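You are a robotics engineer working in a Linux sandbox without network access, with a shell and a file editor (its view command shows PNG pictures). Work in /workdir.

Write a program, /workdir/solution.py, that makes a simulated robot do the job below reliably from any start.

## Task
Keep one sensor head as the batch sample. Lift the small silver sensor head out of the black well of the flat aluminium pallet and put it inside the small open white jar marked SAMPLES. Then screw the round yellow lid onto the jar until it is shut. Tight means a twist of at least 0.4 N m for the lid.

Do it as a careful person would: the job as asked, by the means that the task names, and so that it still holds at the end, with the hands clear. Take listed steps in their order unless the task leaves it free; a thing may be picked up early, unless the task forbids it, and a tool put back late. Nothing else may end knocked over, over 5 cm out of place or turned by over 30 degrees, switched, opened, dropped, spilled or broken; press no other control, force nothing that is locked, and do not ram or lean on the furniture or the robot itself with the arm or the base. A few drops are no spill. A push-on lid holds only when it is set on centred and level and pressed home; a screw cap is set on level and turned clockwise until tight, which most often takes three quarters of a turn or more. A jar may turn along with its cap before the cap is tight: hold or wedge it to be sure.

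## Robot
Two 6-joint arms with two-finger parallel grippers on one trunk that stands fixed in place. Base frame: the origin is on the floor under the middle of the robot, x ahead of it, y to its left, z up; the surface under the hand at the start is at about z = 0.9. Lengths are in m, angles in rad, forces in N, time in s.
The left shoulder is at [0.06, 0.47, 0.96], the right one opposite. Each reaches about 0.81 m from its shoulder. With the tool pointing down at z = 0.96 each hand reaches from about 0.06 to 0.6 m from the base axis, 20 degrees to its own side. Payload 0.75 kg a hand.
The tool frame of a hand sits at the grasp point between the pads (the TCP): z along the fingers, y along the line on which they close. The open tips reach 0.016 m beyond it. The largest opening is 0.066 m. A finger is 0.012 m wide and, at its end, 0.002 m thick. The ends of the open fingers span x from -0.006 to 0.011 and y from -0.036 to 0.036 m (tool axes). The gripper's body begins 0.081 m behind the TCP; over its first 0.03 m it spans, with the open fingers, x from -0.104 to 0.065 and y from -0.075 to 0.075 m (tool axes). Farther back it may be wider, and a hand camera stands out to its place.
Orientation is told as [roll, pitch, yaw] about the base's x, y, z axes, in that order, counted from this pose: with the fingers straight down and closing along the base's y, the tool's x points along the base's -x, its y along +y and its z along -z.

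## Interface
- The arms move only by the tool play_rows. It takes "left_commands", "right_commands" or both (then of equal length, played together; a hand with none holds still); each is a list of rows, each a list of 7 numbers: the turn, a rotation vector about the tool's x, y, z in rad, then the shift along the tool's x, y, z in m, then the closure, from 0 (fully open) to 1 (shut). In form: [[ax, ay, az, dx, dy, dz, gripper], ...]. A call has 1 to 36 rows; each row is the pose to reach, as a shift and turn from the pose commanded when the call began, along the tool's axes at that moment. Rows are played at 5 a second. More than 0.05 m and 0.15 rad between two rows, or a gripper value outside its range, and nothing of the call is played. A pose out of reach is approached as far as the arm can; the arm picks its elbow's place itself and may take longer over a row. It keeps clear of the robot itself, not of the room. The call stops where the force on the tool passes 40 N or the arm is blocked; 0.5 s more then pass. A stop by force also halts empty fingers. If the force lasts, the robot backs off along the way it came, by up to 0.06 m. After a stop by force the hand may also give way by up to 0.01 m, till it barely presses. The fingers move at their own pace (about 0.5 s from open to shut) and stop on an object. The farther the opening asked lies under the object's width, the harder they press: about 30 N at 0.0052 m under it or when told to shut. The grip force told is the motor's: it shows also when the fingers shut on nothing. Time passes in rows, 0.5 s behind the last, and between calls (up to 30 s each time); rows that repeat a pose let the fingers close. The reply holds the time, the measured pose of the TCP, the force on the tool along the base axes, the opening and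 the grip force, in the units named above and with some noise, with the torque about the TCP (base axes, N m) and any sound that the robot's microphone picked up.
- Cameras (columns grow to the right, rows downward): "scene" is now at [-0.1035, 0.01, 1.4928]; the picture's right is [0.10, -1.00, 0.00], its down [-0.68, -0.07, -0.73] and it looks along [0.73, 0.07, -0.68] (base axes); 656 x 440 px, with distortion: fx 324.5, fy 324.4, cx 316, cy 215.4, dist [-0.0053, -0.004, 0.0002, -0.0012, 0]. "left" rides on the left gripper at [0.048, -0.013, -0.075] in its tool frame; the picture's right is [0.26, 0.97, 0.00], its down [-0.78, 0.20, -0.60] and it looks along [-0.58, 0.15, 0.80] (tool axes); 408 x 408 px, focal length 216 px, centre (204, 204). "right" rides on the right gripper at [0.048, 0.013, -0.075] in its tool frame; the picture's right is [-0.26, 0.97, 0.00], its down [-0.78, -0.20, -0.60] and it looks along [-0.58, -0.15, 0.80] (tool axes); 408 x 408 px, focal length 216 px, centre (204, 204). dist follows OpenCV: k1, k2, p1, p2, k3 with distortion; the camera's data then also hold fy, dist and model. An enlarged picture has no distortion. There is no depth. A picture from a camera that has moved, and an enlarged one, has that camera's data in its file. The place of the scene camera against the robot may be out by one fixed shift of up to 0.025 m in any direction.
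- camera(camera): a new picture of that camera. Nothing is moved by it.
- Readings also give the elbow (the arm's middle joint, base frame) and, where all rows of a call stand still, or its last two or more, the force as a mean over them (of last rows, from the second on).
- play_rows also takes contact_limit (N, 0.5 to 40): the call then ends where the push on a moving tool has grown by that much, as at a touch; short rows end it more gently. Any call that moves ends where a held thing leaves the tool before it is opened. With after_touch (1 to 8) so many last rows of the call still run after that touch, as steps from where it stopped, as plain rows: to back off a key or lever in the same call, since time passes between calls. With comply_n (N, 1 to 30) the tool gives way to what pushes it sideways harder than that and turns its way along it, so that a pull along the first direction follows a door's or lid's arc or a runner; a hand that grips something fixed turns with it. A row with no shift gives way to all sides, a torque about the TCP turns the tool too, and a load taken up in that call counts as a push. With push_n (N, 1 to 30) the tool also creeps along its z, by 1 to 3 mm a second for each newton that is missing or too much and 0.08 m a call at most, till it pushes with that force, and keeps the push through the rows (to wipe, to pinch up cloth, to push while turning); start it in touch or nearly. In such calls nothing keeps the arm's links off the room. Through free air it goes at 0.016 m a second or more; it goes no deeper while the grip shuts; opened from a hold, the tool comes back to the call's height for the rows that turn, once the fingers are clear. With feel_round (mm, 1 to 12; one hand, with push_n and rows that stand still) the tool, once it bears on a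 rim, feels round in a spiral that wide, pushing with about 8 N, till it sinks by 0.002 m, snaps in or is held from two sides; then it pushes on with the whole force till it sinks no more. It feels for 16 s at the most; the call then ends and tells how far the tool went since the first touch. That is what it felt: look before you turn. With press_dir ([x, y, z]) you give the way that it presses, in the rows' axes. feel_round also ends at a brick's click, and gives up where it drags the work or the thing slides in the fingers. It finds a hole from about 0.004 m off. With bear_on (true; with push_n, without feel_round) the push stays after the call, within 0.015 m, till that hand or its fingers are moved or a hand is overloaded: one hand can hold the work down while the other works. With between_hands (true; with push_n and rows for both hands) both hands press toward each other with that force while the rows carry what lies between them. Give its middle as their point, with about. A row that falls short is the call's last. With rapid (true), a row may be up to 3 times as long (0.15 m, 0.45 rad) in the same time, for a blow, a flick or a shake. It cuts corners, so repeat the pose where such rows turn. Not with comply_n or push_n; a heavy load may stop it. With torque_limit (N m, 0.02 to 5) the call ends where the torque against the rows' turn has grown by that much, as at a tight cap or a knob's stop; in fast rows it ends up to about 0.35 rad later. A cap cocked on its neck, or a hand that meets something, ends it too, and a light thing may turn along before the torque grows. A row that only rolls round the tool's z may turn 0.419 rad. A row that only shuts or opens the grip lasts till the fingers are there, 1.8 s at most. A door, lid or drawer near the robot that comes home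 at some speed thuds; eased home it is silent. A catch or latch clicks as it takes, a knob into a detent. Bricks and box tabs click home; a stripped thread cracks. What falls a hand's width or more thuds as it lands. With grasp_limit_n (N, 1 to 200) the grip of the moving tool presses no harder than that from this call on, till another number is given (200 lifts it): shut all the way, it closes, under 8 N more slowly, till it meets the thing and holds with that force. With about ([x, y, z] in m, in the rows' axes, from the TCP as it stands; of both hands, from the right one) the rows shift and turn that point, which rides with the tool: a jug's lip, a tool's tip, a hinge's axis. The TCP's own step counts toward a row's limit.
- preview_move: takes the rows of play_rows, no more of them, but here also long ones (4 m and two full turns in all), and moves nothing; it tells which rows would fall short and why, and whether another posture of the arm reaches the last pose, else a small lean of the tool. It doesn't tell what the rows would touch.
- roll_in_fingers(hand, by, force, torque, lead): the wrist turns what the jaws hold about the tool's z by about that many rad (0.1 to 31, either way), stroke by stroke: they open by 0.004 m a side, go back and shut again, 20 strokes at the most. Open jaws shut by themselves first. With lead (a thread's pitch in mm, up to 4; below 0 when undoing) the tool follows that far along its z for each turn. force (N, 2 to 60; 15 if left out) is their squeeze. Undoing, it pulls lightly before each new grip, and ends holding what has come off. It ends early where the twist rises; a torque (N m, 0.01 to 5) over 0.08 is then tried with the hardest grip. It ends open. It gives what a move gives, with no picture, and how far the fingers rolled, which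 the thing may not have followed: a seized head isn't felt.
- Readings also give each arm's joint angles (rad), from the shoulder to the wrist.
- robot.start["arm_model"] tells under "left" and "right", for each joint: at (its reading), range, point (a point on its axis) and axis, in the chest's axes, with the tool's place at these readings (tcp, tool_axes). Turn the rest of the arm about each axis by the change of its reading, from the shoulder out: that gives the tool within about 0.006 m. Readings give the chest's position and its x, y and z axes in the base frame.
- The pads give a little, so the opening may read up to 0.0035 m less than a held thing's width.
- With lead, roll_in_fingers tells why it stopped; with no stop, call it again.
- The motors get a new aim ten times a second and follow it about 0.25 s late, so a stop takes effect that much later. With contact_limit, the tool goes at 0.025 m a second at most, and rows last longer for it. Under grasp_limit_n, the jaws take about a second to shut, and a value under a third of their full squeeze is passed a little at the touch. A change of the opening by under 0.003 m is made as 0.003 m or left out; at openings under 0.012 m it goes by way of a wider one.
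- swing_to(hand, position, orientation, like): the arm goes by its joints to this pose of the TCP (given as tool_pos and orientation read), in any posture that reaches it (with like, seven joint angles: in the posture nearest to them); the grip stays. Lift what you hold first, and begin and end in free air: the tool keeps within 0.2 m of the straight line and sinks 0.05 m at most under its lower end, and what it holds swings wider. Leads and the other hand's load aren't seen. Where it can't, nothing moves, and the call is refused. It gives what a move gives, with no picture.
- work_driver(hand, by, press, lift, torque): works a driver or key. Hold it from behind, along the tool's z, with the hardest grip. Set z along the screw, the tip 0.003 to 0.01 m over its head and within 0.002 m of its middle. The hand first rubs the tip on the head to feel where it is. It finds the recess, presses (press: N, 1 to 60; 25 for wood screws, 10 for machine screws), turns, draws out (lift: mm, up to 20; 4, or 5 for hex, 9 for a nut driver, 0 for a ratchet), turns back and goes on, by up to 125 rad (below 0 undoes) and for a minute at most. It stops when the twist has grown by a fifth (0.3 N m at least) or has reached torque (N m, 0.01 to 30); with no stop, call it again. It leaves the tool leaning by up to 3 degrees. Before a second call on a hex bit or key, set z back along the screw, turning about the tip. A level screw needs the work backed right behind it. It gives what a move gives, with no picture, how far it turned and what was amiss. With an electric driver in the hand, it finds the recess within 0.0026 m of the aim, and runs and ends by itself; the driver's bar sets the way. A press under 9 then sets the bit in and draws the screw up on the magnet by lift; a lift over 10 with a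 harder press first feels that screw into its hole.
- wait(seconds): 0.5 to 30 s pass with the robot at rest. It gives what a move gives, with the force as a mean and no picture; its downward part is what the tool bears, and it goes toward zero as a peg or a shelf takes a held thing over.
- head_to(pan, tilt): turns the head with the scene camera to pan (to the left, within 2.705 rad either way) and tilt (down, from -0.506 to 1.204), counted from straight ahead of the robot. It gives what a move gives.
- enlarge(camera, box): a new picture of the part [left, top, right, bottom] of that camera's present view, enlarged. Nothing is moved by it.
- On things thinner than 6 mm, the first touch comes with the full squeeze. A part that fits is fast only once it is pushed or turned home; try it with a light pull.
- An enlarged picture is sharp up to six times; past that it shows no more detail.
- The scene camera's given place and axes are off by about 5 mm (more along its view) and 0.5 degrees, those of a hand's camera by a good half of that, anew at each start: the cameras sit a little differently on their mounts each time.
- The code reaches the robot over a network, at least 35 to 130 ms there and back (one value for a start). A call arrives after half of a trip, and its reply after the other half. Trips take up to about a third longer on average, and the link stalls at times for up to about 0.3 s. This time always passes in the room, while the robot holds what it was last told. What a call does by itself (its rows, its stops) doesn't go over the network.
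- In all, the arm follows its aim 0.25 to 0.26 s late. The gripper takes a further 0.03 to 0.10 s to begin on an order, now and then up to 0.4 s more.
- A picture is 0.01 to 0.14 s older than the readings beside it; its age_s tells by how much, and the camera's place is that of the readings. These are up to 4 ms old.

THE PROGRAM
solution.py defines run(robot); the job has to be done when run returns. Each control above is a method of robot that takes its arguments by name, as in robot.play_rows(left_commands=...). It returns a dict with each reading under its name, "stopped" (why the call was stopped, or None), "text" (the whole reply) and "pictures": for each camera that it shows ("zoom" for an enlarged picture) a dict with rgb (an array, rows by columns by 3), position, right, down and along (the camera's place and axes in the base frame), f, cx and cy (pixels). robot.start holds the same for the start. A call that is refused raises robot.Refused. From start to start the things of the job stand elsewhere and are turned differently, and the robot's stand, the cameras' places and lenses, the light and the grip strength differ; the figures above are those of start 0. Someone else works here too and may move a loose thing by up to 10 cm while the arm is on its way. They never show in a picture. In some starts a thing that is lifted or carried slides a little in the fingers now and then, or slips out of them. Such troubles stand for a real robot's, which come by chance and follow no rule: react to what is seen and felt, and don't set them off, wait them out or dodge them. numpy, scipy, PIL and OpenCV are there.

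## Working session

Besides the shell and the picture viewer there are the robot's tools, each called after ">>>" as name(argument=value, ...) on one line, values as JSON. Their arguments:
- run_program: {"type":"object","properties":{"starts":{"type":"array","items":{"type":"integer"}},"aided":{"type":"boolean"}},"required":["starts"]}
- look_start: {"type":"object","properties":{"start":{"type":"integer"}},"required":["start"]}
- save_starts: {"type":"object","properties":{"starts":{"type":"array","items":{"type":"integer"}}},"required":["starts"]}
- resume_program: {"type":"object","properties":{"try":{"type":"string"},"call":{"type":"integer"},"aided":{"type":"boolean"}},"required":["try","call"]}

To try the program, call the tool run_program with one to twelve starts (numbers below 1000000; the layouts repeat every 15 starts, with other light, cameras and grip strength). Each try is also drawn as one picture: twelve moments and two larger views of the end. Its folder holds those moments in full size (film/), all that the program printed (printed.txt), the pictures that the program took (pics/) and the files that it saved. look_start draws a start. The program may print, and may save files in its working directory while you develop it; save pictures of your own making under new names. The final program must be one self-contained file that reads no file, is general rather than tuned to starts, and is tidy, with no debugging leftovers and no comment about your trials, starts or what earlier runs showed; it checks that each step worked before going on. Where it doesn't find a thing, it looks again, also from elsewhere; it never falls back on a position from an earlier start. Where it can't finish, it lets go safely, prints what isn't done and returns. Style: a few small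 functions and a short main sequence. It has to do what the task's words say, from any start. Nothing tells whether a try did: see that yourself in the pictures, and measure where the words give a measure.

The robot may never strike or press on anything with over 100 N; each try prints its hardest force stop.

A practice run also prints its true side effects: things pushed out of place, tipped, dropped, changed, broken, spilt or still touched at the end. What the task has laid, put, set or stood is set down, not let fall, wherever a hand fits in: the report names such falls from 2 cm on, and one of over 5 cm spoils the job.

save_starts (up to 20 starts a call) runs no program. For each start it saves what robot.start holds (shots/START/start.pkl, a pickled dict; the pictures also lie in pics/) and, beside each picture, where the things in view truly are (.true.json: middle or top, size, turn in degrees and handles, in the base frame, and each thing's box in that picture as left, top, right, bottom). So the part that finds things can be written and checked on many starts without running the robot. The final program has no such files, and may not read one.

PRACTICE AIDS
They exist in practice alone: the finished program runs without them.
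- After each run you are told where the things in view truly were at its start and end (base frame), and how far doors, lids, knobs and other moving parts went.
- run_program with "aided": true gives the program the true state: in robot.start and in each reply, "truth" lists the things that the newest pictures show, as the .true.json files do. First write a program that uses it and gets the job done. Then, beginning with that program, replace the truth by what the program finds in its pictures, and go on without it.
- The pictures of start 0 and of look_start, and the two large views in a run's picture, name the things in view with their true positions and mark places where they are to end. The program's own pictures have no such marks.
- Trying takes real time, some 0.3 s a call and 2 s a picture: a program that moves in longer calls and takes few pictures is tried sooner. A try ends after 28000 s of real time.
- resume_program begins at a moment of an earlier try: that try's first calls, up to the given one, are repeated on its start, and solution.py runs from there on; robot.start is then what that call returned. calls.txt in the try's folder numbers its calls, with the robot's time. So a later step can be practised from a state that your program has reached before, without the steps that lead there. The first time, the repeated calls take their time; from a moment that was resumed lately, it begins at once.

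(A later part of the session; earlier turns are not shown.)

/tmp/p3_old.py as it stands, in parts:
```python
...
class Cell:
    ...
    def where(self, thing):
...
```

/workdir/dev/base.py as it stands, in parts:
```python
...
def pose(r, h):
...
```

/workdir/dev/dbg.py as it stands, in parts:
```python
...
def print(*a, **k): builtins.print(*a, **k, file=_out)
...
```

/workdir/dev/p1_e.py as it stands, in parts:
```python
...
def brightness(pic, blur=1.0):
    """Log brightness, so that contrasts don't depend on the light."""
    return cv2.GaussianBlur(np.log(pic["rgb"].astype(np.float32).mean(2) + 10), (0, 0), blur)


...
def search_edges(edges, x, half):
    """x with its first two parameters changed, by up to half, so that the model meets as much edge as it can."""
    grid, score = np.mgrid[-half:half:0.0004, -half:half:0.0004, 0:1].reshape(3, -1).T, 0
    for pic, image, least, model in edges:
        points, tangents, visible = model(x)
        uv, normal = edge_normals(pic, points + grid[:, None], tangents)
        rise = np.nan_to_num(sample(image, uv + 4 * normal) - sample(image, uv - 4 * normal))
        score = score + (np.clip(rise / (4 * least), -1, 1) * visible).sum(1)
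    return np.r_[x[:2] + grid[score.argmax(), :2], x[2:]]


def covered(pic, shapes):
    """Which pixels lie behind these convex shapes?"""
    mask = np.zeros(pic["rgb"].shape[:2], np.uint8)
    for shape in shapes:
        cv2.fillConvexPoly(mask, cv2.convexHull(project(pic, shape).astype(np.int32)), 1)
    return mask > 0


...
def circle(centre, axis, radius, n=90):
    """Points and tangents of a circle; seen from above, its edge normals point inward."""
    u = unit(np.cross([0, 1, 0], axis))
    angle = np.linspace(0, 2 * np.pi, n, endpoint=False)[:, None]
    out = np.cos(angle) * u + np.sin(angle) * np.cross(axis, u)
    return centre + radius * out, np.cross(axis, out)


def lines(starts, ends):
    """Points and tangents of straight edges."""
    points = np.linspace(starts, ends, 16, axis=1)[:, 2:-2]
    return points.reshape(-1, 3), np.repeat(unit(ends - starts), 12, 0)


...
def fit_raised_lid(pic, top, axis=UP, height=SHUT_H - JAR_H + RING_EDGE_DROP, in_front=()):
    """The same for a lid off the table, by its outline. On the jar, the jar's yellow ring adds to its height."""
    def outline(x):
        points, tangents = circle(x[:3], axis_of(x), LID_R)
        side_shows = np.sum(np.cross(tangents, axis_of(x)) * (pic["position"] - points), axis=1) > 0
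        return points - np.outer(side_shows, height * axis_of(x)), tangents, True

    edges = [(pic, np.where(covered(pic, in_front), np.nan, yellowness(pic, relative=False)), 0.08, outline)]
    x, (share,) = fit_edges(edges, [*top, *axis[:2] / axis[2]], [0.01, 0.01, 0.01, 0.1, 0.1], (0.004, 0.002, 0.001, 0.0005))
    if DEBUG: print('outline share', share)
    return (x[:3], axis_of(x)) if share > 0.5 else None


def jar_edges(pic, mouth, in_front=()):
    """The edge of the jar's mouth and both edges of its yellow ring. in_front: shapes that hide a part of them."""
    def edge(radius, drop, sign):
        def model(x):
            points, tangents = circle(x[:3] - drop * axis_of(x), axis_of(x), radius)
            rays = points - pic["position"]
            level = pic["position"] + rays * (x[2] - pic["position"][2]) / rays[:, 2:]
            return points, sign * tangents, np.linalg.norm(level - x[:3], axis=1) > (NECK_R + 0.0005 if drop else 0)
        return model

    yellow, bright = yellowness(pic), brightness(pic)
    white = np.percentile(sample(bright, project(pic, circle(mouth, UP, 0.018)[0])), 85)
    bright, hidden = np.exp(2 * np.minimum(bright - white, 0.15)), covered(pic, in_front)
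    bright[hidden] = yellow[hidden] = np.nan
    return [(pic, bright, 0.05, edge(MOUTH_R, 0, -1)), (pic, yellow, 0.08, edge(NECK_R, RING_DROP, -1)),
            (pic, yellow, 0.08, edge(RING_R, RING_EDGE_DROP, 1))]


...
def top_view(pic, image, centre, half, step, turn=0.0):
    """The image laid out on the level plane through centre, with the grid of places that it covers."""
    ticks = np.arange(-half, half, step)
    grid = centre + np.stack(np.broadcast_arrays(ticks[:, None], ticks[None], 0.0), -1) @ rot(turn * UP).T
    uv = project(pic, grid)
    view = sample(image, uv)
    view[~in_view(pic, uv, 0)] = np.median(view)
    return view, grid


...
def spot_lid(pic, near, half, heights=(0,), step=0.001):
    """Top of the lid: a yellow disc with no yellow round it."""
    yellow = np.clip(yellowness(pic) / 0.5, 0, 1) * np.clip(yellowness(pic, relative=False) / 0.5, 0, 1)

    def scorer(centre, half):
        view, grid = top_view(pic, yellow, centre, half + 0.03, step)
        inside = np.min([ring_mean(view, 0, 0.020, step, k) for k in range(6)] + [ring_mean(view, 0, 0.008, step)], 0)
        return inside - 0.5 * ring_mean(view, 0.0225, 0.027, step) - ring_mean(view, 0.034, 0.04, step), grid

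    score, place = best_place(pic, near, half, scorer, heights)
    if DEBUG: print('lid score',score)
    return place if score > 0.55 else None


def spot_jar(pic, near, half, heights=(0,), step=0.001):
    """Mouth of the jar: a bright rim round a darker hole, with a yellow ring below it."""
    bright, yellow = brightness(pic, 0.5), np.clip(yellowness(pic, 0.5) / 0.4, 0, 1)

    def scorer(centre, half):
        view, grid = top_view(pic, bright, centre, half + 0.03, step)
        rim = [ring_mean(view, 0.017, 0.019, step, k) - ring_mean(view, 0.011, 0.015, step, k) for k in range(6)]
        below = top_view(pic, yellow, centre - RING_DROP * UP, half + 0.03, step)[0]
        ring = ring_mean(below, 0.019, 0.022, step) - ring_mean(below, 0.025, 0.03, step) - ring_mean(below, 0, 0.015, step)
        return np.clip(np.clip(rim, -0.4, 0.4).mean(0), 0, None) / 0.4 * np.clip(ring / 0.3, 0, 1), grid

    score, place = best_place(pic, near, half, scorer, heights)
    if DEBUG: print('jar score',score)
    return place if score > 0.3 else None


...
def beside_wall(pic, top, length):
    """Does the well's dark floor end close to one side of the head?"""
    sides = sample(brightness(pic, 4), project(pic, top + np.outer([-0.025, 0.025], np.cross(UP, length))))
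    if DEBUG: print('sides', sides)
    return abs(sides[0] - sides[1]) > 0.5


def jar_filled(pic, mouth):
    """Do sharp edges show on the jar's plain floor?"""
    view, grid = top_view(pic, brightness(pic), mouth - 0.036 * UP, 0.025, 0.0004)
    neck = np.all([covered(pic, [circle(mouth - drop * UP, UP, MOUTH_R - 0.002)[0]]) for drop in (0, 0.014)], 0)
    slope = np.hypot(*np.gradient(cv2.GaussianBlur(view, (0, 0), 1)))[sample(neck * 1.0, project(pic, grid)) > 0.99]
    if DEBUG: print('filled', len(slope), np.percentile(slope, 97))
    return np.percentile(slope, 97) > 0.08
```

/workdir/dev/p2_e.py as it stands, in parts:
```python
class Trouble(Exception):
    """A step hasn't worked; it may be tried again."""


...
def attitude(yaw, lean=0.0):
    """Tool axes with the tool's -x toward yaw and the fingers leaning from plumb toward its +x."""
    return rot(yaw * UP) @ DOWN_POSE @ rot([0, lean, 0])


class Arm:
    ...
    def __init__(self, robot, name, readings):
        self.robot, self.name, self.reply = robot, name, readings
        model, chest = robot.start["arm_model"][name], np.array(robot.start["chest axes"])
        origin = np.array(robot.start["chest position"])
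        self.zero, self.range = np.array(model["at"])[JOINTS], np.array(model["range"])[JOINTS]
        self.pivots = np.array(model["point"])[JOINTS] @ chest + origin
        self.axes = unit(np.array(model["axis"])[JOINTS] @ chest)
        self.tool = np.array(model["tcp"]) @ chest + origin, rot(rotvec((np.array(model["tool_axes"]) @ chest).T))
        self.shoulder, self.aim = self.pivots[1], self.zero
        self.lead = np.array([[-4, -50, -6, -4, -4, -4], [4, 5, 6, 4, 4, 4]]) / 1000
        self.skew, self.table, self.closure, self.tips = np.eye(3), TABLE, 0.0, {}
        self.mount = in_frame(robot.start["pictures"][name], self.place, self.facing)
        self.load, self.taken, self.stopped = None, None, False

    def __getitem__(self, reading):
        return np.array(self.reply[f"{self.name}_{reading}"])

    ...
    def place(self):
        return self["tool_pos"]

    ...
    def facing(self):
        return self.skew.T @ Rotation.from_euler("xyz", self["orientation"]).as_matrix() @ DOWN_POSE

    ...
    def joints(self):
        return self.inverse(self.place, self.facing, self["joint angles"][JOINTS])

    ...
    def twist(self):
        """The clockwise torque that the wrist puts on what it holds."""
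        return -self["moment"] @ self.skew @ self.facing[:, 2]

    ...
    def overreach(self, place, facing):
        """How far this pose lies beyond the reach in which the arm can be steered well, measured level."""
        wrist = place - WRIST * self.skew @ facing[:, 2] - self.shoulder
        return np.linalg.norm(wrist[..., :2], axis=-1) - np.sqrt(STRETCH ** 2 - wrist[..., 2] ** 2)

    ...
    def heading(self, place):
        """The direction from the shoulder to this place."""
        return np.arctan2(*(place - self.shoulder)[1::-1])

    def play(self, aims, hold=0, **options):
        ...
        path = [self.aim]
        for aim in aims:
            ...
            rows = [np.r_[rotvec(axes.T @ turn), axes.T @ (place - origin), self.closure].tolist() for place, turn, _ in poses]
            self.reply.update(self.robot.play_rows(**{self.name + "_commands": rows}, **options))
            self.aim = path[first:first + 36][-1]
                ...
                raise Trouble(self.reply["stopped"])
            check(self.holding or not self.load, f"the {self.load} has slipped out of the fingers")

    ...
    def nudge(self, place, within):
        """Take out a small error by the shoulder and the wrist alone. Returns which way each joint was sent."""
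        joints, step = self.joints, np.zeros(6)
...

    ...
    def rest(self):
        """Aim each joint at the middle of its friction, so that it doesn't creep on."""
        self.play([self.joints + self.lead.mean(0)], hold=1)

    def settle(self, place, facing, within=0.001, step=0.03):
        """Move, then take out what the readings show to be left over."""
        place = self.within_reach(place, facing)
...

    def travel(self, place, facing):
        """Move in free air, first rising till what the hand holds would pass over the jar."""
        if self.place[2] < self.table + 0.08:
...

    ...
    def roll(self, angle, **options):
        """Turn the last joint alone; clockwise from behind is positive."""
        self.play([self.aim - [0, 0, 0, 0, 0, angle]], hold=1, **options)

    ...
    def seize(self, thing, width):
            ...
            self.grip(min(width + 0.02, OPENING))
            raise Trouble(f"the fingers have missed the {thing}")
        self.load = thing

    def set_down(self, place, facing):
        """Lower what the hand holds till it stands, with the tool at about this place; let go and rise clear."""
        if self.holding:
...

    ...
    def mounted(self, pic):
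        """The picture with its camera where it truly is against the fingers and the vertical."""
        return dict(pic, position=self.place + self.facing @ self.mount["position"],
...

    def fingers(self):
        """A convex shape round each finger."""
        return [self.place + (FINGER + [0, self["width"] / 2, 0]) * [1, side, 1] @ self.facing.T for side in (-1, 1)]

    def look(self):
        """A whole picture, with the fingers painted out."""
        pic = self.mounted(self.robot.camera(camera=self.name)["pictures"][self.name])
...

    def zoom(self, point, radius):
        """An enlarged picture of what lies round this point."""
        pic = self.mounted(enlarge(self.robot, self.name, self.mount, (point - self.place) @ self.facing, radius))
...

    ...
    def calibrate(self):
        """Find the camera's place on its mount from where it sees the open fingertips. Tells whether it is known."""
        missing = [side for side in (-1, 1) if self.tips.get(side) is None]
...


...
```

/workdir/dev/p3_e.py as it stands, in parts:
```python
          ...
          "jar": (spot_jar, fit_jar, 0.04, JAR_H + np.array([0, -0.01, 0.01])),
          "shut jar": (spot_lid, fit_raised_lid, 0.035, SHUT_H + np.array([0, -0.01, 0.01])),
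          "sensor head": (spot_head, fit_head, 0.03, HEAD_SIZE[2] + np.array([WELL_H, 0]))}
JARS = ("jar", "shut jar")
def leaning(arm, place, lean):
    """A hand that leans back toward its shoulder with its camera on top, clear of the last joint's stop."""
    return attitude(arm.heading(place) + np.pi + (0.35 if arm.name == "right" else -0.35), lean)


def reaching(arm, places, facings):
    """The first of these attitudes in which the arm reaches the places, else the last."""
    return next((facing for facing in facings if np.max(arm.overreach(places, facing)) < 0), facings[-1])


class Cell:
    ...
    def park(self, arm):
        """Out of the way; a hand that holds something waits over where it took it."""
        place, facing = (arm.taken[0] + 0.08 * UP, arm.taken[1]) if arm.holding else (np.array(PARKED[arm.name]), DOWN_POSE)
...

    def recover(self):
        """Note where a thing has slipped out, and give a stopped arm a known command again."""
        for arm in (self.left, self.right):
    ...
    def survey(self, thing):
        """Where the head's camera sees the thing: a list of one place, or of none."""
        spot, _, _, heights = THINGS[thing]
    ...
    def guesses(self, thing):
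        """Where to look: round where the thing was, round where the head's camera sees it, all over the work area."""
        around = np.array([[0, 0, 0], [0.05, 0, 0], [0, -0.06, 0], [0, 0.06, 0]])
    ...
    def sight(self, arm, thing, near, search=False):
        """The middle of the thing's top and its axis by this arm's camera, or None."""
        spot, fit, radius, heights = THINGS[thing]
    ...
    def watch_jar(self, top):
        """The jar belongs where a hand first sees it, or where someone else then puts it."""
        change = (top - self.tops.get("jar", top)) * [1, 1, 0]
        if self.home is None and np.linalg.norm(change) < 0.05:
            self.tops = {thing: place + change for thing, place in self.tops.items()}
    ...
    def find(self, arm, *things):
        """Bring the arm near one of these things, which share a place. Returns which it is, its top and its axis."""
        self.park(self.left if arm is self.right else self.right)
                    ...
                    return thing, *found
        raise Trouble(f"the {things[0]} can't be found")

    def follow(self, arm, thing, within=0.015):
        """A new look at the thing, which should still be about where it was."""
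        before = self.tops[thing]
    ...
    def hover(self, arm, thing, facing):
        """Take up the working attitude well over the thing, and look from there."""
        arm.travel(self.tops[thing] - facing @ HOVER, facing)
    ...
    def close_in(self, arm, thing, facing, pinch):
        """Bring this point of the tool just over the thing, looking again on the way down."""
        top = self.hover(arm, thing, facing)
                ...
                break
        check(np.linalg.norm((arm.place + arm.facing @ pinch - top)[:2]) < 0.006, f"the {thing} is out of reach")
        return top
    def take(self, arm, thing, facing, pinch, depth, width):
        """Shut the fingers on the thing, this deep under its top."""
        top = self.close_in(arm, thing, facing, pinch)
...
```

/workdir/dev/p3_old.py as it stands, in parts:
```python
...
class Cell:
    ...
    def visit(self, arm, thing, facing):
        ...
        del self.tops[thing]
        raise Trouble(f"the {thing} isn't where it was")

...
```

```bash
mkdir -p /workdir/final; cd /workdir/final; cat > f1.py <<'E'
"""Put the sensor head into the sample jar and screw the lid on tight.

The right hand lifts the head out of the pallet's well and lets it go inside the jar's mouth. The left hand sets the
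lid on the neck and starts the thread. It then tilts the jar so that the right hand can hold its body, and turns the
lid till the wrist feels it tight. The head's camera tells roughly where things are; the hands' cameras steer the rest.
"""
from contextlib import suppress
from itertools import cycle, product

import cv2
import numpy as np
from scipy.ndimage import map_coordinates
from scipy.optimize import least_squares
from scipy.spatial.transform import Rotation

# The parts and the bench (m). The jar has a yellow ring below its neck; the head has a dark window in its top.
LID_R, LID_H = 0.0217, 0.012
JAR_R, JAR_H, SHUT_H = 0.026, 0.048, 0.052
MOUTH_R, NECK_R, RING_R = 0.0165, 0.0192, 0.022
RING_DROP, RING_EDGE_DROP = 0.0115, 0.0128
HEAD_SIZE = np.array([0.021, 0.013, 0.010])
WINDOW = np.array([[0.35, 4.15, 0], [-8.55, 4.15, 0], [-8.55, -4.15, 0], [0.35, -4.15, 0]]) / 1000
TABLE, TABLE_FRONT, WELL_H = 0.9, 0.34, 0.016

# The hands, in the tool's frame (m).
OPENING = 0.066
FINGER = np.array([[11, -2, 18], [-4, -2, 18], [11, 5, 18], [-30, -2, -60], [32, 50, -55], [-30, 50, -60]]) / 1000
FINGERTIP = np.array([[-3.9, 0, 4], [-1.6, 0, 16], [8.5, 0, 16], [8.5, 1.6, 16], [10.5, 8.3, 4]]) / 1000
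FINGERTIP_PINCH, AXIS_PINCH = np.array([0.003, 0, 0.012]), np.array([0.0005, 0, 0.012])
HOVER = np.array([0.035, 0, 0.1])

# The arms: the joints that move, the hand's length, the farthest that the wrist goes from the shoulder, and the least
# and the most by which a joint's aim may lead it (rad) when its angle falls and when it rises.
JOINTS, WRIST, STRETCH = [0, 1, 3, 4, 5, 6], 0.2, 0.57
LEAD_LIMITS = np.array([[[-15, -110, -30, -15, -20, -15], [-15, -10, -30, -15, -20, -15]],
                        [[15, -15, 20, 15, 15, 15], [15, 20, 20, 15, 15, 15]]]) / 1000
PARKED = {"left": np.array([0.28, 0.36, 1.13]), "right": np.array([0.28, -0.38, 1.13])}

# Tightening: the jar's tilt (rad) and the wrist's torque (N m), which has to cover its own friction too.
TILT, FIRM_TWIST, FULL_TWIST = 0.49, 0.52, 0.74

ATTEMPTS = 20
UP, DOWN_POSE = np.array([0.0, 0.0, 1.0]), np.diag([-1.0, 1.0, -1.0])
CAMERA_AXES = ("right", "down", "along")


class Trouble(Exception):
    """A step hasn't worked; it may be tried again."""


def check(condition, complaint):
    if not condition:
        raise Trouble(complaint)


# Geometry


def unit(v):
    return v / np.linalg.norm(v, axis=-1, keepdims=True)


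def rot(vector):
    return Rotation.from_rotvec(vector).as_matrix()


def rotvec(matrix):
    return Rotation.from_matrix(matrix).as_rotvec()


def attitude(yaw, lean=0.0):
    """Tool axes with the tool's -x toward yaw and the fingers leaning from plumb toward its +x."""
    return rot(yaw * UP) @ DOWN_POSE @ rot([0, lean, 0])


def axis_of(x):
    """The axis of a round thing, from the two slopes that follow its place in x."""
    return unit(np.array([x[3], x[4], 1.0]))


def circle(centre, axis, radius, n=90):
    """Points and tangents of a circle; seen from above, its edge normals point inward."""
    u = unit(np.cross([0, 1, 0], axis))
    angle = np.linspace(0, 2 * np.pi, n, endpoint=False)[:, None]
    out = np.cos(angle) * u + np.sin(angle) * np.cross(axis, u)
    return centre + radius * out, np.cross(axis, out)


def lines(starts, ends):
    """Points and tangents of straight edges."""
    points = np.linspace(starts, ends, 16, axis=1)[:, 2:-2]
    return points.reshape(-1, 3), np.repeat(unit(ends - starts), 12, 0)


# Pictures


def project(pic, points):
    d = np.asarray(points) - pic["position"]
    depth = np.maximum(d @ pic["along"], 1e-3)
    return np.stack([pic["cx"] + pic["f"] * (d @ pic["right"]) / depth,
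                     pic["cy"] + pic["f"] * (d @ pic["down"]) / depth], -1)


def in_frame(pic, origin, axes):
    """The picture with its camera's place and axes told in another frame."""
    return dict(pic, position=(pic["position"] - origin) @ axes, **{axis: pic[axis] @ axes for axis in CAMERA_AXES})


def enlarge(robot, camera, pic, point, radius):
    size = np.array(pic["rgb"].shape[1::-1])
    half = int(np.clip(radius * pic["f"] / np.linalg.norm(point - pic["position"]), 34, size.min() // 2))
    u, v = np.clip(project(pic, point), half, size - half).astype(int).tolist()
    return robot.enlarge(camera=camera, box=[u - half, v - half, u + half, v + half])["pictures"]["zoom"]


def sample(image, uv):
    return map_coordinates(image, [uv[..., 1] - 0.5, uv[..., 0] - 0.5], order=1, mode="nearest")


def in_view(pic, uv, margin=2):
    return ((uv > margin) & (uv < np.array(pic["rgb"].shape[1::-1]) - margin)).all(-1)


def covered(pic, shapes):
    """Which pixels lie behind these convex shapes?"""
    mask = np.zeros(pic["rgb"].shape[:2], np.uint8)
    for shape in shapes:
        cv2.fillConvexPoly(mask, cv2.convexHull(project(pic, shape).astype(np.int32)), 1)
    return mask > 0


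def brightness(pic, blur=1.0):
    """Log brightness, so that contrasts don't depend on the light."""
    return cv2.GaussianBlur(np.log(pic["rgb"].astype(np.float32).mean(2) + 10), (0, 0), blur)


def yellowness(pic, blur=1.0, relative=True):
    rgb = cv2.GaussianBlur(pic["rgb"].astype(np.float32), (0, 0), blur)
    level = np.minimum(rgb[..., 0], rgb[..., 1])
    return (level - rgb[..., 2]) / (rgb[..., 0] + 25 if relative else 150)


def top_view(pic, image, centre, half, step, turn=0.0):
    """The image laid out on the level plane through centre, with the grid of places that it covers."""
    ticks = np.arange(-half, half, step)
    grid = centre + np.stack(np.broadcast_arrays(ticks[:, None], ticks[None], 0.0), -1) @ rot(turn * UP).T
    uv = project(pic, grid)
    view = sample(image, uv)
    view[~in_view(pic, uv, 0)] = np.median(view)
    return view, grid


def ring_mean(view, inner, outer, part=None):
    """Mean of a millimetre top view over a ring round each place; part: over that sixth of the ring alone."""
    n = int(outer / 0.001) + 1
    i, j = np.mgrid[-n:n + 1, -n:n + 1]
    kernel = np.clip(np.hypot(i, j) - 1000 * inner + 0.5, 0, 1) * np.clip(1000 * outer - np.hypot(i, j) + 0.5, 0, 1)
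    if part is not None:
        kernel *= np.cos(np.arctan2(j, i) - part * np.pi / 3) > 0.86
    return cv2.filter2D(view, -1, (kernel / kernel.sum()).astype(np.float32))


def best_place(scorer, near, heights, least):
    """The best-scoring place round near, tried at several heights; None if it scores too little."""
    found = []
    for height in heights:
        score, grid = scorer(near + height * UP)
        best = np.unravel_index(score.argmax(), score.shape)
        found.append((score[best], grid[best]))
    score, place = max(found, key=lambda f: f[0])
    return place if score > least else None


def edge_normals(pic, points, tangents):
    uv = project(pic, points)
    t = unit(project(pic, points + 1e-4 * tangents) - uv)
    return uv, np.stack([t[..., 1], -t[..., 0]], -1)


def find_edges(pic, image, least, points, tangents, reach):
    """For each model point: the steepest rise of the image across the edge, the normal (m a pixel), and if it's one."""
    uv, normal = edge_normals(pic, points, tangents)
    pixel = np.mean((points - pic["position"]) @ pic["along"]) / pic["f"]
    span = max(2.0, reach / pixel)
    steps = np.arange(-span - 1.5, span + 1.5, 0.25)
    profile = sample(image, uv[:, None] + steps[:, None] * normal[:, None])
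    rise = np.nan_to_num(profile[:, 12:] - profile[:, :-12])
    best = rise.argmax(1)
    found = uv + steps[best + 6, None] * normal
    good = (rise.max(1) > least) & (best > 0) & (best < rise.shape[1] - 1) & in_view(pic, found)
    return found, normal * pixel, good


def fit_edges(pic, edges, x, spread, reaches):
    """Fit the parameters x so that the model's edges lie on those of the picture.

    edges: (image, least rise, model), where model(x) gives points, tangents and which of them are visible.
    Returns x and, for each edge, the share of its points that lie on an edge of the picture."""
    def misses(x):
        return [((project(pic, model(x)[0]) - found) * normal).sum(1)[good] for model, found, normal, good in seen]

    def residuals(x):
        return np.concatenate([miss / (0.2 * reach) for miss in misses(x)] + [0.3 * (x - prior) / spread])

    prior = x = np.array(x, float)
    for reach in reaches:
        seen = []
        for image, least, model in edges:
            points, tangents, visible = model(x)
            found, normal, good = find_edges(pic, image, least, points, tangents, reach)
            seen.append((model, found, normal, good & visible))
        x = least_squares(residuals, x, loss="cauchy", x_scale=spread, max_nfev=25).x
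    return x, [np.sum(np.abs(miss) < 0.5 * reach) / len(good) for miss, (*_, good) in zip(misses(x), seen)]


def search_edges(pic, edges, x, half):
    """x with its first two parameters changed, by up to half, so that the model meets as much edge as it can."""
    grid, score = np.mgrid[-half:half:0.0004, -half:half:0.0004, 0:1].reshape(3, -1).T, 0
    for image, least, model in edges:
        points, tangents, visible = model(x)
        uv, normal = edge_normals(pic, points + grid[:, None], tangents)
        rise = np.nan_to_num(sample(image, uv + 4 * normal) - sample(image, uv - 4 * normal))
        score = score + (np.clip(rise / (4 * least), -1, 1) * visible).sum(1)
    return np.r_[x[:2] + grid[score.argmax(), :2], x[2:]]


# The things in the pictures. spot_... searches a wide area and fit_... measures from close by; both may give None.


def spot_lid(pic, near, half, heights=(0,)):
    """Top of the lid: a yellow disc with no yellow round it."""
    def scorer(centre):
        view, grid = top_view(pic, yellow, centre, half + 0.03, 0.001)
        inside = np.min([ring_mean(view, 0, 0.020, part) for part in range(6)] + [ring_mean(view, 0, 0.008)], 0)
        return inside - 0.5 * ring_mean(view, 0.0225, 0.027) - ring_mean(view, 0.034, 0.04), grid

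    yellow = np.clip(yellowness(pic) / 0.5, 0, 1) * np.clip(yellowness(pic, relative=False) / 0.5, 0, 1)
    return best_place(scorer, near, heights, least=0.55)


def fit_lid(pic, top):
    """Centre of the lid's top and its axis."""
    def rim(x):
        return *circle(x[:3], axis_of(x), LID_R), True

    edges, spread = [(yellowness(pic, relative=False), 0.05, rim)], [0.02, 0.02, 0.02, 0.1, 0.1]
    x, (share,) = fit_edges(pic, edges, [*top, 0, 0], spread, (0.004, 0.002, 0.001, 0.0005))
    return (x[:3], axis_of(x)) if share > 0.6 else None


def fit_raised_lid(pic, top, axis=UP, height=SHUT_H - JAR_H + RING_EDGE_DROP, in_front=()):
    """The same for a lid off the table, by its outline. On the jar, the jar's yellow ring adds to its height."""
    def outline(x):
        points, tangents = circle(x[:3], axis_of(x), LID_R)
        side_shows = np.sum(np.cross(tangents, axis_of(x)) * (pic["position"] - points), axis=1) > 0
        return points - np.outer(side_shows, height * axis_of(x)), tangents, True

    yellow = np.where(covered(pic, in_front), np.nan, yellowness(pic, relative=False))
    edges, spread = [(yellow, 0.08, outline)], [0.01, 0.01, 0.01, 0.1, 0.1]
    x, (share,) = fit_edges(pic, edges, [*top, *axis[:2] / axis[2]], spread, (0.004, 0.002, 0.001, 0.0005))
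    return (x[:3], axis_of(x)) if share > 0.5 else None


def spot_tilted_lid(pic, top, axis):
    """Top of the lid on the tilted jar, by the outline of its yellow."""
    rim, out = circle(top, axis, LID_R, 36)[0], circle(0 * UP, axis, 0.002, 36)[0]
    near = unit(out) @ unit(np.cross(axis, np.cross(pic["position"] - top, axis)))
    outline = rim - np.outer(near > 0, (SHUT_H - JAR_H + RING_EDGE_DROP + 0.001) * axis)
    across, ray = out - 0.002 * np.outer(near, axis), top - pic["position"]
    grid = np.mgrid[-0.03:0.03:0.001, -0.03:0.03:0.001, -0.012:0.02:0.003].reshape(3, -1).T
    grid = grid @ [[1, 0, 0], [0, 1, 0], ray / ray[2]]
    yellow = np.clip(yellowness(pic) / 0.4, 0, 1)
    inside, outside, middle = (sample(yellow, project(pic, points + grid[:, None])).mean(1)
                               for points in (outline - across / 2, outline + across / 2, (rim + top) / 2))
    score = inside - outside + middle
    return top + grid[score.argmax()] if score.max() > 1.3 else None


def spot_jar(pic, near, half, heights=(0,)):
    """Mouth of the jar: a bright rim round a darker hole, with a yellow ring below it."""
    def scorer(centre):
        view, grid = top_view(pic, bright, centre, half + 0.03, 0.001)
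        rim = [ring_mean(view, 0.017, 0.019, part) - ring_mean(view, 0.011, 0.015, part) for part in range(6)]
        below = top_view(pic, yellow, centre - RING_DROP * UP, half + 0.03, 0.001)[0]
        ring = ring_mean(below, 0.019, 0.022) - ring_mean(below, 0.025, 0.03) - ring_mean(below, 0, 0.015)
        return np.clip(np.clip(rim, -0.4, 0.4).mean(0), 0, None) / 0.4 * np.clip(ring / 0.3, 0, 1), grid

    bright, yellow = brightness(pic, 0.5), np.clip(yellowness(pic, 0.5) / 0.4, 0, 1)
    return best_place(scorer, near, heights, least=0.3)


def jar_edges(pic, mouth, in_front=()):
    """The edge of the jar's mouth and both edges of its yellow ring. in_front: shapes that hide a part of them."""
    def edge(radius, drop, sign):
        def model(x):
            points, tangents = circle(x[:3] - drop * axis_of(x), axis_of(x), radius)
            rays = points - pic["position"]
            level = pic["position"] + rays * (x[2] - pic["position"][2]) / rays[:, 2:]
            return points, sign * tangents, np.linalg.norm(level - x[:3], axis=1) > (NECK_R + 0.0005 if drop else 0)
        return model

    yellow, bright = yellowness(pic), brightness(pic)
    white = np.percentile(sample(bright, project(pic, circle(mouth, UP, 0.018)[0])), 85)
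    bright, hidden = np.exp(2 * np.minimum(bright - white, 0.15)), covered(pic, in_front)
    bright[hidden] = yellow[hidden] = np.nan
    return [(bright, 0.05, edge(MOUTH_R, 0, -1)),
            (yellow, 0.08, edge(NECK_R, RING_DROP, -1)), (yellow, 0.08, edge(RING_R, RING_EDGE_DROP, 1))]


def fit_jar(pic, mouth):
    """Centre of the jar's mouth and its axis."""
    edges, spread = jar_edges(pic, mouth), [0.02, 0.02, 0.02, 0.1, 0.1]
    x, shares = fit_edges(pic, edges, [*mouth, 0, 0], spread, (0.0025, 0.0015, 0.0008, 0.0005))
    return (x[:3], axis_of(x)) if shares[0] > 0.6 and shares[2] > 0.25 else None


def fit_hidden_jar(pic, edges, mouth):
    """Centre of the upright jar's mouth, by what shows of these edges."""
    x = search_edges(pic, edges, np.r_[mouth, 0, 0], 0.008)
    x, shares = fit_edges(pic, edges, x, [0.005, 0.005, 0.001, 1e-4, 1e-4], (0.0015, 0.0008, 0.0005))
    return x[:3] if max(shares) > 0.14 else None


def jar_filled(pic, mouth):
    """Do sharp edges show on the jar's plain floor?"""
    view, grid = top_view(pic, brightness(pic), mouth - 0.036 * UP, 0.025, 0.0004)
    neck = np.all([covered(pic, [circle(mouth - drop * UP, UP, MOUTH_R - 0.002)[0]]) for drop in (0, 0.014)], 0)
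    slope = np.hypot(*np.gradient(cv2.GaussianBlur(view, (0, 0), 1)))[sample(neck * 1.0, project(pic, grid)) > 0.99]
    check(slope.size, "the jar's floor can't be seen")
    return np.percentile(slope, 97) > 0.08


def match_head(pic, near, half, shifts, step, turns, least):
    """Middle of the sensor head's top and its yaw, by its outline and dark window, on planes shifted from near."""
    red = cv2.GaussianBlur(np.log(pic["rgb"][..., 0].astype(np.float32) + 10), (0, 0), 0.6)
    size, found = np.round(HEAD_SIZE[:2] / step / 2.02).astype(int), []
    i, j = np.mgrid[1 - size[0]:size[0], 1 - size[1]:size[1]] * step
    from_window = np.maximum(np.abs(i - WINDOW[:, 0].mean()) - 0.0003, np.abs(j))
    face = np.interp(from_window, [0.0026, 0.0032, 0.0039, 0.0045], [0.4, 0, 0, 1]).astype(np.float32)
    inner = tuple(slice(n, -n) for n in size)
    for shift, yaw in product(shifts, np.linspace(0, 2 * np.pi, turns, endpoint=False)):
        view, grid = top_view(pic, red, near + shift, half + 0.012, step, yaw)
        edges = [cv2.blur(np.tanh(slope / 0.05), along)
                 for slope, along in zip(np.gradient(view), [(2 * size[1] - 3, 1), (1, 2 * size[0] - 3)])]
        sides = [np.roll(edges[k], side * size[k], k)[inner] for k in (0, 1) for side in (-1, 1)]
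        window = cv2.matchTemplate(view, face, cv2.TM_CCOEFF_NORMED)[1:-1, 1:-1]
        score = np.abs(sides).mean(0) * (1 + 2 * np.maximum(window, 0)) / 3
        best = np.unravel_index(score.argmax(), score.shape)
        found.append((score[best], grid[inner][best], yaw))
    score, top, yaw = max(found, key=lambda f: f[0])
    return (top, yaw) if score > least else None


def spot_head(pic, near, half, heights=(0,)):
    found = match_head(pic, near, half, np.outer(heights, UP), 0.0007 if half < 0.15 else 0.001, turns=24, least=0.55)
    return found and found[0]


def fit_head(pic, top):
    """Middle of the sensor head's top and the direction of its length. The window's size tells how far off it is."""
    def window(x):
        corners = x[:3] + WINDOW @ rot(x[3] * UP).T
        return *lines(corners, np.roll(corners, 1, 0)), True

    ray, light = top - pic["position"], np.exp(brightness(pic))
    found = match_head(pic, top, 0.012, np.outer([-WELL_H, 0, WELL_H], ray / ray[2]), 0.0004, turns=36, least=0.4)
    if found is None:
        return None
    edges, spread = [(light / np.percentile(light, 99), 0.05, window)], [0.02, 0.02, 0.02, 0.3]
    x, (share,) = fit_edges(pic, edges, np.r_[found], spread, (0.0012, 0.0008, 0.0004))
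    return (x[:3], rot(x[3] * UP)[:, 0]) if share > 0.8 else None


def beside_wall(pic, top, length):
    """Does the well's dark floor end close to one side of the head?"""
    sides = sample(brightness(pic, 4), project(pic, top + np.outer([-0.025, 0.025], np.cross(UP, length))))
    return abs(sides[0] - sides[1]) > 0.5


def fit_fingertip(pic, side, width):
    """How far a fingertip seems to lie from its place, along the tool's x and y. It needs a light ground."""
    corners = (FINGERTIP + [0, width / 2, 0]) * [1, side, 1]
    points, tangents = lines(corners[[0, 1, 3]], corners[[1, 2, 4]])
    edges = [(brightness(pic), 0.06, lambda x: (points + x, side * tangents, True))]
    x = search_edges(pic, edges, np.zeros(3), 0.009)
    x, (share,) = fit_edges(pic, edges, x, [0.02, 0.02, 0.02], (0.002, 0.0012, 0.0006))
    sight = [0.0035, side * width / 2, 0.016] + x - pic["position"]
    return x - sight * x[2] / sight[2] if share > 0.9 and abs(x[2]) < 0.016 else None


# For each thing: how to spot it, how to fit it, how wide a view that needs, and the heights of its top over the table.
THINGS = {"lid": (spot_lid, fit_lid, 0.035, LID_H + np.array([0, -0.01, 0.01])),
          "jar": (spot_jar, fit_jar, 0.04, JAR_H + np.array([0, -0.01, 0.01])),
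          "shut jar": (spot_lid, fit_raised_lid, 0.035, SHUT_H + np.array([0, -0.01, 0.01])),
          "sensor head": (spot_head, fit_head, 0.03, HEAD_SIZE[2] + np.array([WELL_H, 0]))}
HEIGHT = {thing: heights[0] for thing, (*_, heights) in THINGS.items()}
JARS = ("jar", "shut jar")


E
cat > f2.py <<'E'
# The robot


class Arm:
    """One arm and its camera. Poses are levelled by what the camera sees; moves allow for the joints' friction."""

    def __init__(self, robot, name, readings):
        self.robot, self.name, self.readings = robot, name, readings
        model = robot.start["arm_model"][name]
        origin, chest = np.array(robot.start["chest position"]), np.array(robot.start["chest axes"])
        self.zero = np.array(model["at"])[JOINTS]
        self.pivots = np.array(model["point"])[JOINTS] @ chest + origin
        self.axes = unit(np.array(model["axis"])[JOINTS] @ chest)
        self.tool = np.array(model["tcp"]) @ chest + origin, rot(rotvec((np.array(model["tool_axes"]) @ chest).T))
        self.shoulder, self.aim, self.closure = self.pivots[1], self.zero, 0.0
        self.lead = np.array([[-4, -50, -6, -4, -4, -4], [4, 5, 6, 4, 4, 4]]) / 1000
        self.skew, self.table, self.tips = np.eye(3), TABLE, {}
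        self.mount = in_frame(robot.start["pictures"][name], self.place, self.facing)
        self.load, self.taken, self.stopped = None, None, False

    def __getitem__(self, reading):
        return np.array(self.readings[f"{self.name}_{reading}"])

    @property
    def place(self):
        return self["tool_pos"]

    @property
    def facing(self):
        return self.skew.T @ Rotation.from_euler("xyz", self["orientation"]).as_matrix() @ DOWN_POSE

    @property
    def joints(self):
        return self.inverse(self.place, self.facing, self["joint angles"][JOINTS])

    @property
    def twist(self):
        """The clockwise torque that the wrist puts on what it holds."""
        return -self["moment"] @ self.skew @ self.facing[:, 2]

    @property
    def holding(self):
        return bool(self.load and self["width"] > 0.006)

    def point(self, offset):
        """Where this point of the tool is."""
        return self.place + self.facing @ offset

    def forward(self, joints):
        """The tool's place, its axes and the Jacobian at these joint angles."""
        turn, shift, axes, pivots = np.eye(3), np.zeros(3), [], []
        for axis, pivot, step in zip(self.axes, self.pivots, rot(self.axes * (joints - self.zero)[:, None])):
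            axes.append(turn @ axis)
            pivots.append(turn @ pivot + shift)
            shift, turn = shift + turn @ (pivot - step @ pivot), turn @ step
        place = turn @ self.tool[0] + shift
        return place, turn @ self.tool[1], np.hstack([np.cross(axes, place - np.array(pivots)), axes]).T

    def inverse(self, place, facing, joints):
        """The joint angles, near those given, that put the tool in this pose."""
        for _ in range(40):
            here, turn, jacobian = self.forward(joints)
            miss = np.r_[place - here, rotvec(self.skew @ facing @ turn.T)]
            if np.abs(miss).max() < 1e-5:
                break
            step = np.linalg.solve(jacobian.T @ jacobian + 1e-5 * np.eye(6), jacobian.T @ miss)
            joints = joints + step * min(1, 0.3 / np.abs(step).max())
        return joints

    def wrist(self, place, facing):
        """The way from the shoulder to the wrist in this pose."""
        return place - WRIST * self.skew @ facing[:, 2] - self.shoulder

    def overreach(self, place, facing):
        """How far this pose lies beyond the reach in which the arm can be steered well, measured level."""
        wrist = self.wrist(place, facing)
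        return np.linalg.norm(wrist[..., :2], axis=-1) - np.sqrt(STRETCH ** 2 - wrist[..., 2] ** 2)

    def within_reach(self, place, facing):
        return place - max(0, self.overreach(place, facing) - 0.015) * unit(self.wrist(place, facing) * [1, 1, 0])

    def reaching(self, places, facings):
        """The first of these attitudes in which the arm reaches the places, else the last."""
        return next((facing for facing in facings if np.max(self.overreach(places, facing)) < 0), facings[-1])

    def heading(self, place):
        """The direction from the shoulder to this place."""
        return np.arctan2(*(place - self.shoulder)[1::-1])

    def leaning(self, place, lean):
        """A hand that leans back toward its shoulder with its camera on top, clear of the last joint's stop."""
        return attitude(self.heading(place) + np.pi + (0.35 if self.name == "right" else -0.35), lean)

    def play(self, aims, hold=1):
        """Send the joints through these aims, as rows of the tool, and stay at the last for so many rows."""
        path = [self.aim]
        for aim in aims:
            (p0, r0, _), (p1, r1, _) = self.forward(path[-1]), self.forward(aim)
            count = 1 + int(max(np.linalg.norm(p1 - p0) / 0.045, np.linalg.norm(rotvec(r0.T @ r1)) / 0.135))
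            path += list(np.linspace(path[-1], aim, count + 1)[1:])
        path = path[1:] + path[-1:] * hold
        for part in (path[first:first + 36] for first in range(0, len(path), 36)):
            origin, axes, _ = self.forward(self.aim)
            rows = [np.r_[rotvec(axes.T @ turn), axes.T @ (place - origin), self.closure].tolist()
                    for place, turn, _ in map(self.forward, part)]
            self.readings.update(self.robot.play_rows(**{self.name + "_commands": rows}))
            self.aim = part[-1]
            if self.readings["stopped"]:
                self.aim, self.stopped = self.joints, True
                raise Trouble(self.readings["stopped"])
            check(self.holding or not self.load, f"the {self.load} has slipped out of the fingers")

    def swing(self, place, facing):
        orientation = Rotation.from_matrix(self.skew @ facing @ DOWN_POSE).as_euler("xyz").tolist()
        self.readings.update(self.robot.swing_to(hand=self.name, position=place.tolist(), orientation=orientation,
                                                 like=self["joint angles"].tolist()))
        self.aim, self.stopped = self.inverse(place, facing, self.joints), False

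    def move(self, place, facing, step=0.03):
        """Go along a straight line. Each joint's aim leads it by enough to overcome its friction."""
        here, joints, place = self.place, self.joints, self.within_reach(place, facing)
        start, goal = joints, self.inverse(place, facing, joints)
        goal[5] = np.clip((goal[5] + np.pi) % (2 * np.pi) - np.pi, -3, 3)
        count = 1 + int(max(np.linalg.norm(place - here) / step, np.abs(goal - start).max() / 0.11))
        lead, since, way, aims = self.aim - joints, joints, np.zeros(6), []
        for part in np.arange(1, count + 1) / count:
            between = start + part * (goal - start)
            ahead = self.inverse(here + part * (place - here), self.skew.T @ self.forward(between)[1], between)
            moving = np.abs(ahead - since) > 0.0012
            way, since = np.where(moving, np.sign(ahead - since), way), np.where(moving, ahead, since)
            needed = np.select([way < 0, way > 0], self.lead, lead)
            aims += [joints + needed] * int(np.abs(needed - lead).max() > 0.02) + [ahead + needed]
            joints, lead = ahead, needed
        self.play(aims)
        self.learn(way)

    def learn(self, way):
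        """Note how far the joints that were sent this way have stayed behind their aims."""
        self.lead = np.clip(np.where([way < 0, way > 0], self.aim - self.joints, self.lead), *LEAD_LIMITS)

    def nudge(self, place, within):
        """Take out a small error by the shoulder and the wrist alone. Returns which way each joint was sent."""
        joints, step = self.joints, np.zeros(6)
        jacobian = self.forward(joints)[2][:3]
        step[[1, 3, 4]] = np.clip(np.linalg.solve(jacobian[:, [1, 3, 4]], place - self.place), -0.04, 0.04)
        matters = np.abs(step) * np.linalg.norm(jacobian, axis=0) > within * np.array([1, 1.5, 1, 0.6, 0.6, 1])
        way = np.sign(step) * matters
        if way.any():
            self.play([np.select([way < 0, way > 0], joints + step + self.lead, self.aim)])
        return way

    def adjust(self, place, within):
        for _ in range(4):
            self.learn(self.nudge(place, within))

    def settle(self, place, facing, within, step=0.03):
        """Move, then take out what the readings show to be left over."""
        place = self.within_reach(place, facing)
        for _ in range(3):
            self.move(place, facing, step)
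            near = np.linalg.norm((self.place - place) * [1, 1, 0.4]) < 0.004
            if near and np.linalg.norm(rotvec(self.facing @ facing.T)) < 0.025:
                break
        self.adjust(place, within)

    def rest(self):
        """Aim each joint at the middle of its friction, so that it doesn't creep on."""
        self.play([self.joints + self.lead.mean(0)])

    def travel(self, place, facing):
        """Move in free air, first rising till what the hand holds would pass over the jar."""
        if self.place[2] < self.table + 0.08:
            self.move(np.r_[self.place[:2], self.table + 0.09], self.facing, step=0.012)
        self.move(place, facing)

    def lower(self, place, give):
        """Go down to place in short steps; stop when the shoulder presses and the tool stays behind by give."""
        for height in np.linspace(self.place[2], place[2], 2 + int(abs(self.place[2] - place[2]) / 0.0025))[1:]:
            self.nudge(np.r_[place[:2], height], 0.0009)
            if self.place[2] - height > give and (self.aim - self.joints)[1] > 0.006:
                break

    def roll(self, angle):
        """Turn the last joint alone; clockwise from behind is positive."""
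        self.play([self.aim - [0, 0, 0, 0, 0, angle]])

    def grip(self, width):
        self.closure, self.load = float(np.clip(1 - width / OPENING, 0, 1)), None
        self.play([self.aim], hold=2)

    def seize(self, thing, width):
        """Shut the fingers, and see that they have stopped at the thing's width."""
        self.taken = self.place, self.facing
        self.grip(0)
        if abs(self["width"] + 0.0015 - width) > 0.004:
            self.grip(width + 0.02)
            raise Trouble(f"the fingers have missed the {thing}")
        self.load = thing

    def set_down(self, place, facing):
        """Lower what the hand holds till it stands, with the tool at about this place; let go and rise clear."""
        if self.holding:
            with suppress(Trouble):
                self.settle(place + 0.004 * UP, facing, within=0.003, step=0.01)
                self.lower(place - 0.005 * UP, give=0.002)
        self.grip(self["width"] + 0.025 if self.holding else OPENING)
        self.move(self.place + 0.05 * UP, facing, step=0.012)

    def put_back(self):
        self.travel(self.taken[0] + 0.08 * UP, self.taken[1])
        self.set_down(*self.taken)

    def park(self):
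        """Out of the way; a hand that holds something waits over where it took it."""
        place, facing = (self.taken[0] + 0.08 * UP, self.taken[1]) if self.holding else (PARKED[self.name], DOWN_POSE)
        if np.linalg.norm(self.place - place) > 0.03:
            self.travel(place, facing)

    def fingers(self):
        """A convex shape round each finger."""
        finger = FINGER + [0, self["width"] / 2, 0]
        return [self.place + finger * [1, side, 1] @ self.facing.T for side in (-1, 1)]

    def mounted(self, pic):
        """The picture with its camera where it truly is against the fingers and the vertical."""
        axes = {axis: pic[axis] @ self.skew for axis in CAMERA_AXES}
        return dict(pic, position=self.point(self.mount["position"]), **axes)

    def look(self):
        """A whole picture, with the fingers painted out."""
        pic = self.mounted(self.robot.camera(camera=self.name)["pictures"][self.name])
        return dict(pic, rgb=np.where(covered(pic, self.fingers())[..., None], 255, pic["rgb"]))

    def zoom(self, point, radius):
        """An enlarged picture of what lies round this point."""
        return self.mounted(enlarge(self.robot, self.name, self.mount, (point - self.place) @ self.facing, radius))

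    def level(self, top, axis, height):
        """Take the vertical and the table's height from a thing that stands on it. Returns its top as levelled."""
        self.skew = self.skew @ rot(np.cross(UP, axis))
        top = self.place + rot(np.cross(axis, UP)) @ (top - self.place)
        self.table = top[2] - height
        return top

    def calibrate(self):
        """Find the camera's place on its mount from where it sees the open fingertips. Tells whether it is known."""
        missing = [side for side in (-1, 1) if self.tips.get(side) is None]
        for side in missing:
            pic = self.zoom(self.point([0.003, side * 0.035, 0.011]), 0.018)
            self.tips[side] = fit_fingertip(in_frame(pic, self.place, self.facing), side, self["width"])
        known = all(tip is not None for tip in self.tips.values())
        if known and missing:
            sight = [0.0035, 0, 0.016] - self.mount["position"]
            spread = (self.tips[1] - self.tips[-1])[1] / self["width"]
            self.mount["position"] += spread * sight - (self.tips[1] + self.tips[-1]) / 2
        return known


class Cell:
    """The two arms, where the tops of the things were last seen, and which steps are done."""

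    def __init__(self, robot):
        readings = dict(robot.start)
        self.robot, self.left, self.right = robot, Arm(robot, "left", readings), Arm(robot, "right", readings)
        self.arms = self.left, self.right
        self.tops, self.done, self.jar_home = {}, set(), None
        self.head_taken = self.head_missed = False
        self.lid_asides = cycle(0.0006 * np.array([[0, 0, 0], [0, 0, 0], [1, 0, 0], [-1, 0, 0], [0, 1, 0], [0, -1, 0]]))

    def note(self, thing, top):
        for same in JARS if thing in JARS else [thing]:
            self.tops[same] = top + (HEIGHT[same] - HEIGHT[thing]) * UP

    def watch_jar(self, top):
        """The jar belongs where a hand first sees it, or where someone else then puts it.

        That first sight also shows by how much the head's camera is out."""
        change = (top - self.tops.get("jar", top)) * [1, 1, 0]
        if self.jar_home is None and np.linalg.norm(change) < 0.05:
            self.tops = {thing: place + change for thing, place in self.tops.items()}
        if self.jar_home is None or np.linalg.norm(change) > 0.035:
            self.jar_home = top

    def survey(self, thing):
        """Where the head's camera sees the thing: a list of one place, or of none."""
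        for arm in self.arms:
            arm.park()
        spot, scene = THINGS[thing][0], self.robot.camera(camera="scene")["pictures"]["scene"]
        for y in (-0.13, 0.13) if thing == "sensor head" else (0.13, -0.13):
            middle = np.array([0.42, y, TABLE + HEIGHT[thing]])
            top = spot(enlarge(self.robot, "scene", scene, middle, 0.22), middle, 0.17)
            if top is not None:
                return [top]
        return []

    def guesses(self, thing):
        """Where to look: round where the thing was, round where the head's camera sees it, all over the work area."""
        around = np.array([[0, 0, 0], [0.05, 0, 0], [0, -0.06, 0], [0, 0.06, 0]])
        if thing in self.tops:
            yield from self.tops[thing] + around
        for top in self.survey(thing):
            yield from top + around
        for y, x in product((-0.25, -0.1, 0.05, 0.2), (0.33, 0.46)):
            yield np.array([x, y, TABLE + JAR_H])

    def sight(self, arm, thing, near, search=False):
        """The middle of the thing's top and its axis by this arm's camera, or None."""
        spot, fit, radius, heights = THINGS[thing]
        if search:
            near = spot(arm.look(), np.r_[near[:2], arm.table], 0.12, heights)
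        found = None if near is None else fit(arm.zoom(near, radius), near)
        if found is None:
            return None if search else self.sight(arm, thing, near, search=True)
        top, axis = found
        if thing != "sensor head" and (abs(top[2] - arm.table - HEIGHT[thing]) > 0.02 or axis[2] < 0.97):
            return None
        if thing in ("lid", "jar"):
            top = arm.level(top, axis, HEIGHT[thing])
        if thing in JARS:
            self.watch_jar(top)
        self.note(thing, top)
        return top, axis

    def find(self, arm, *things):
        """Bring the arm near one of these things, which share a place. Returns which it is, its top and its axis."""
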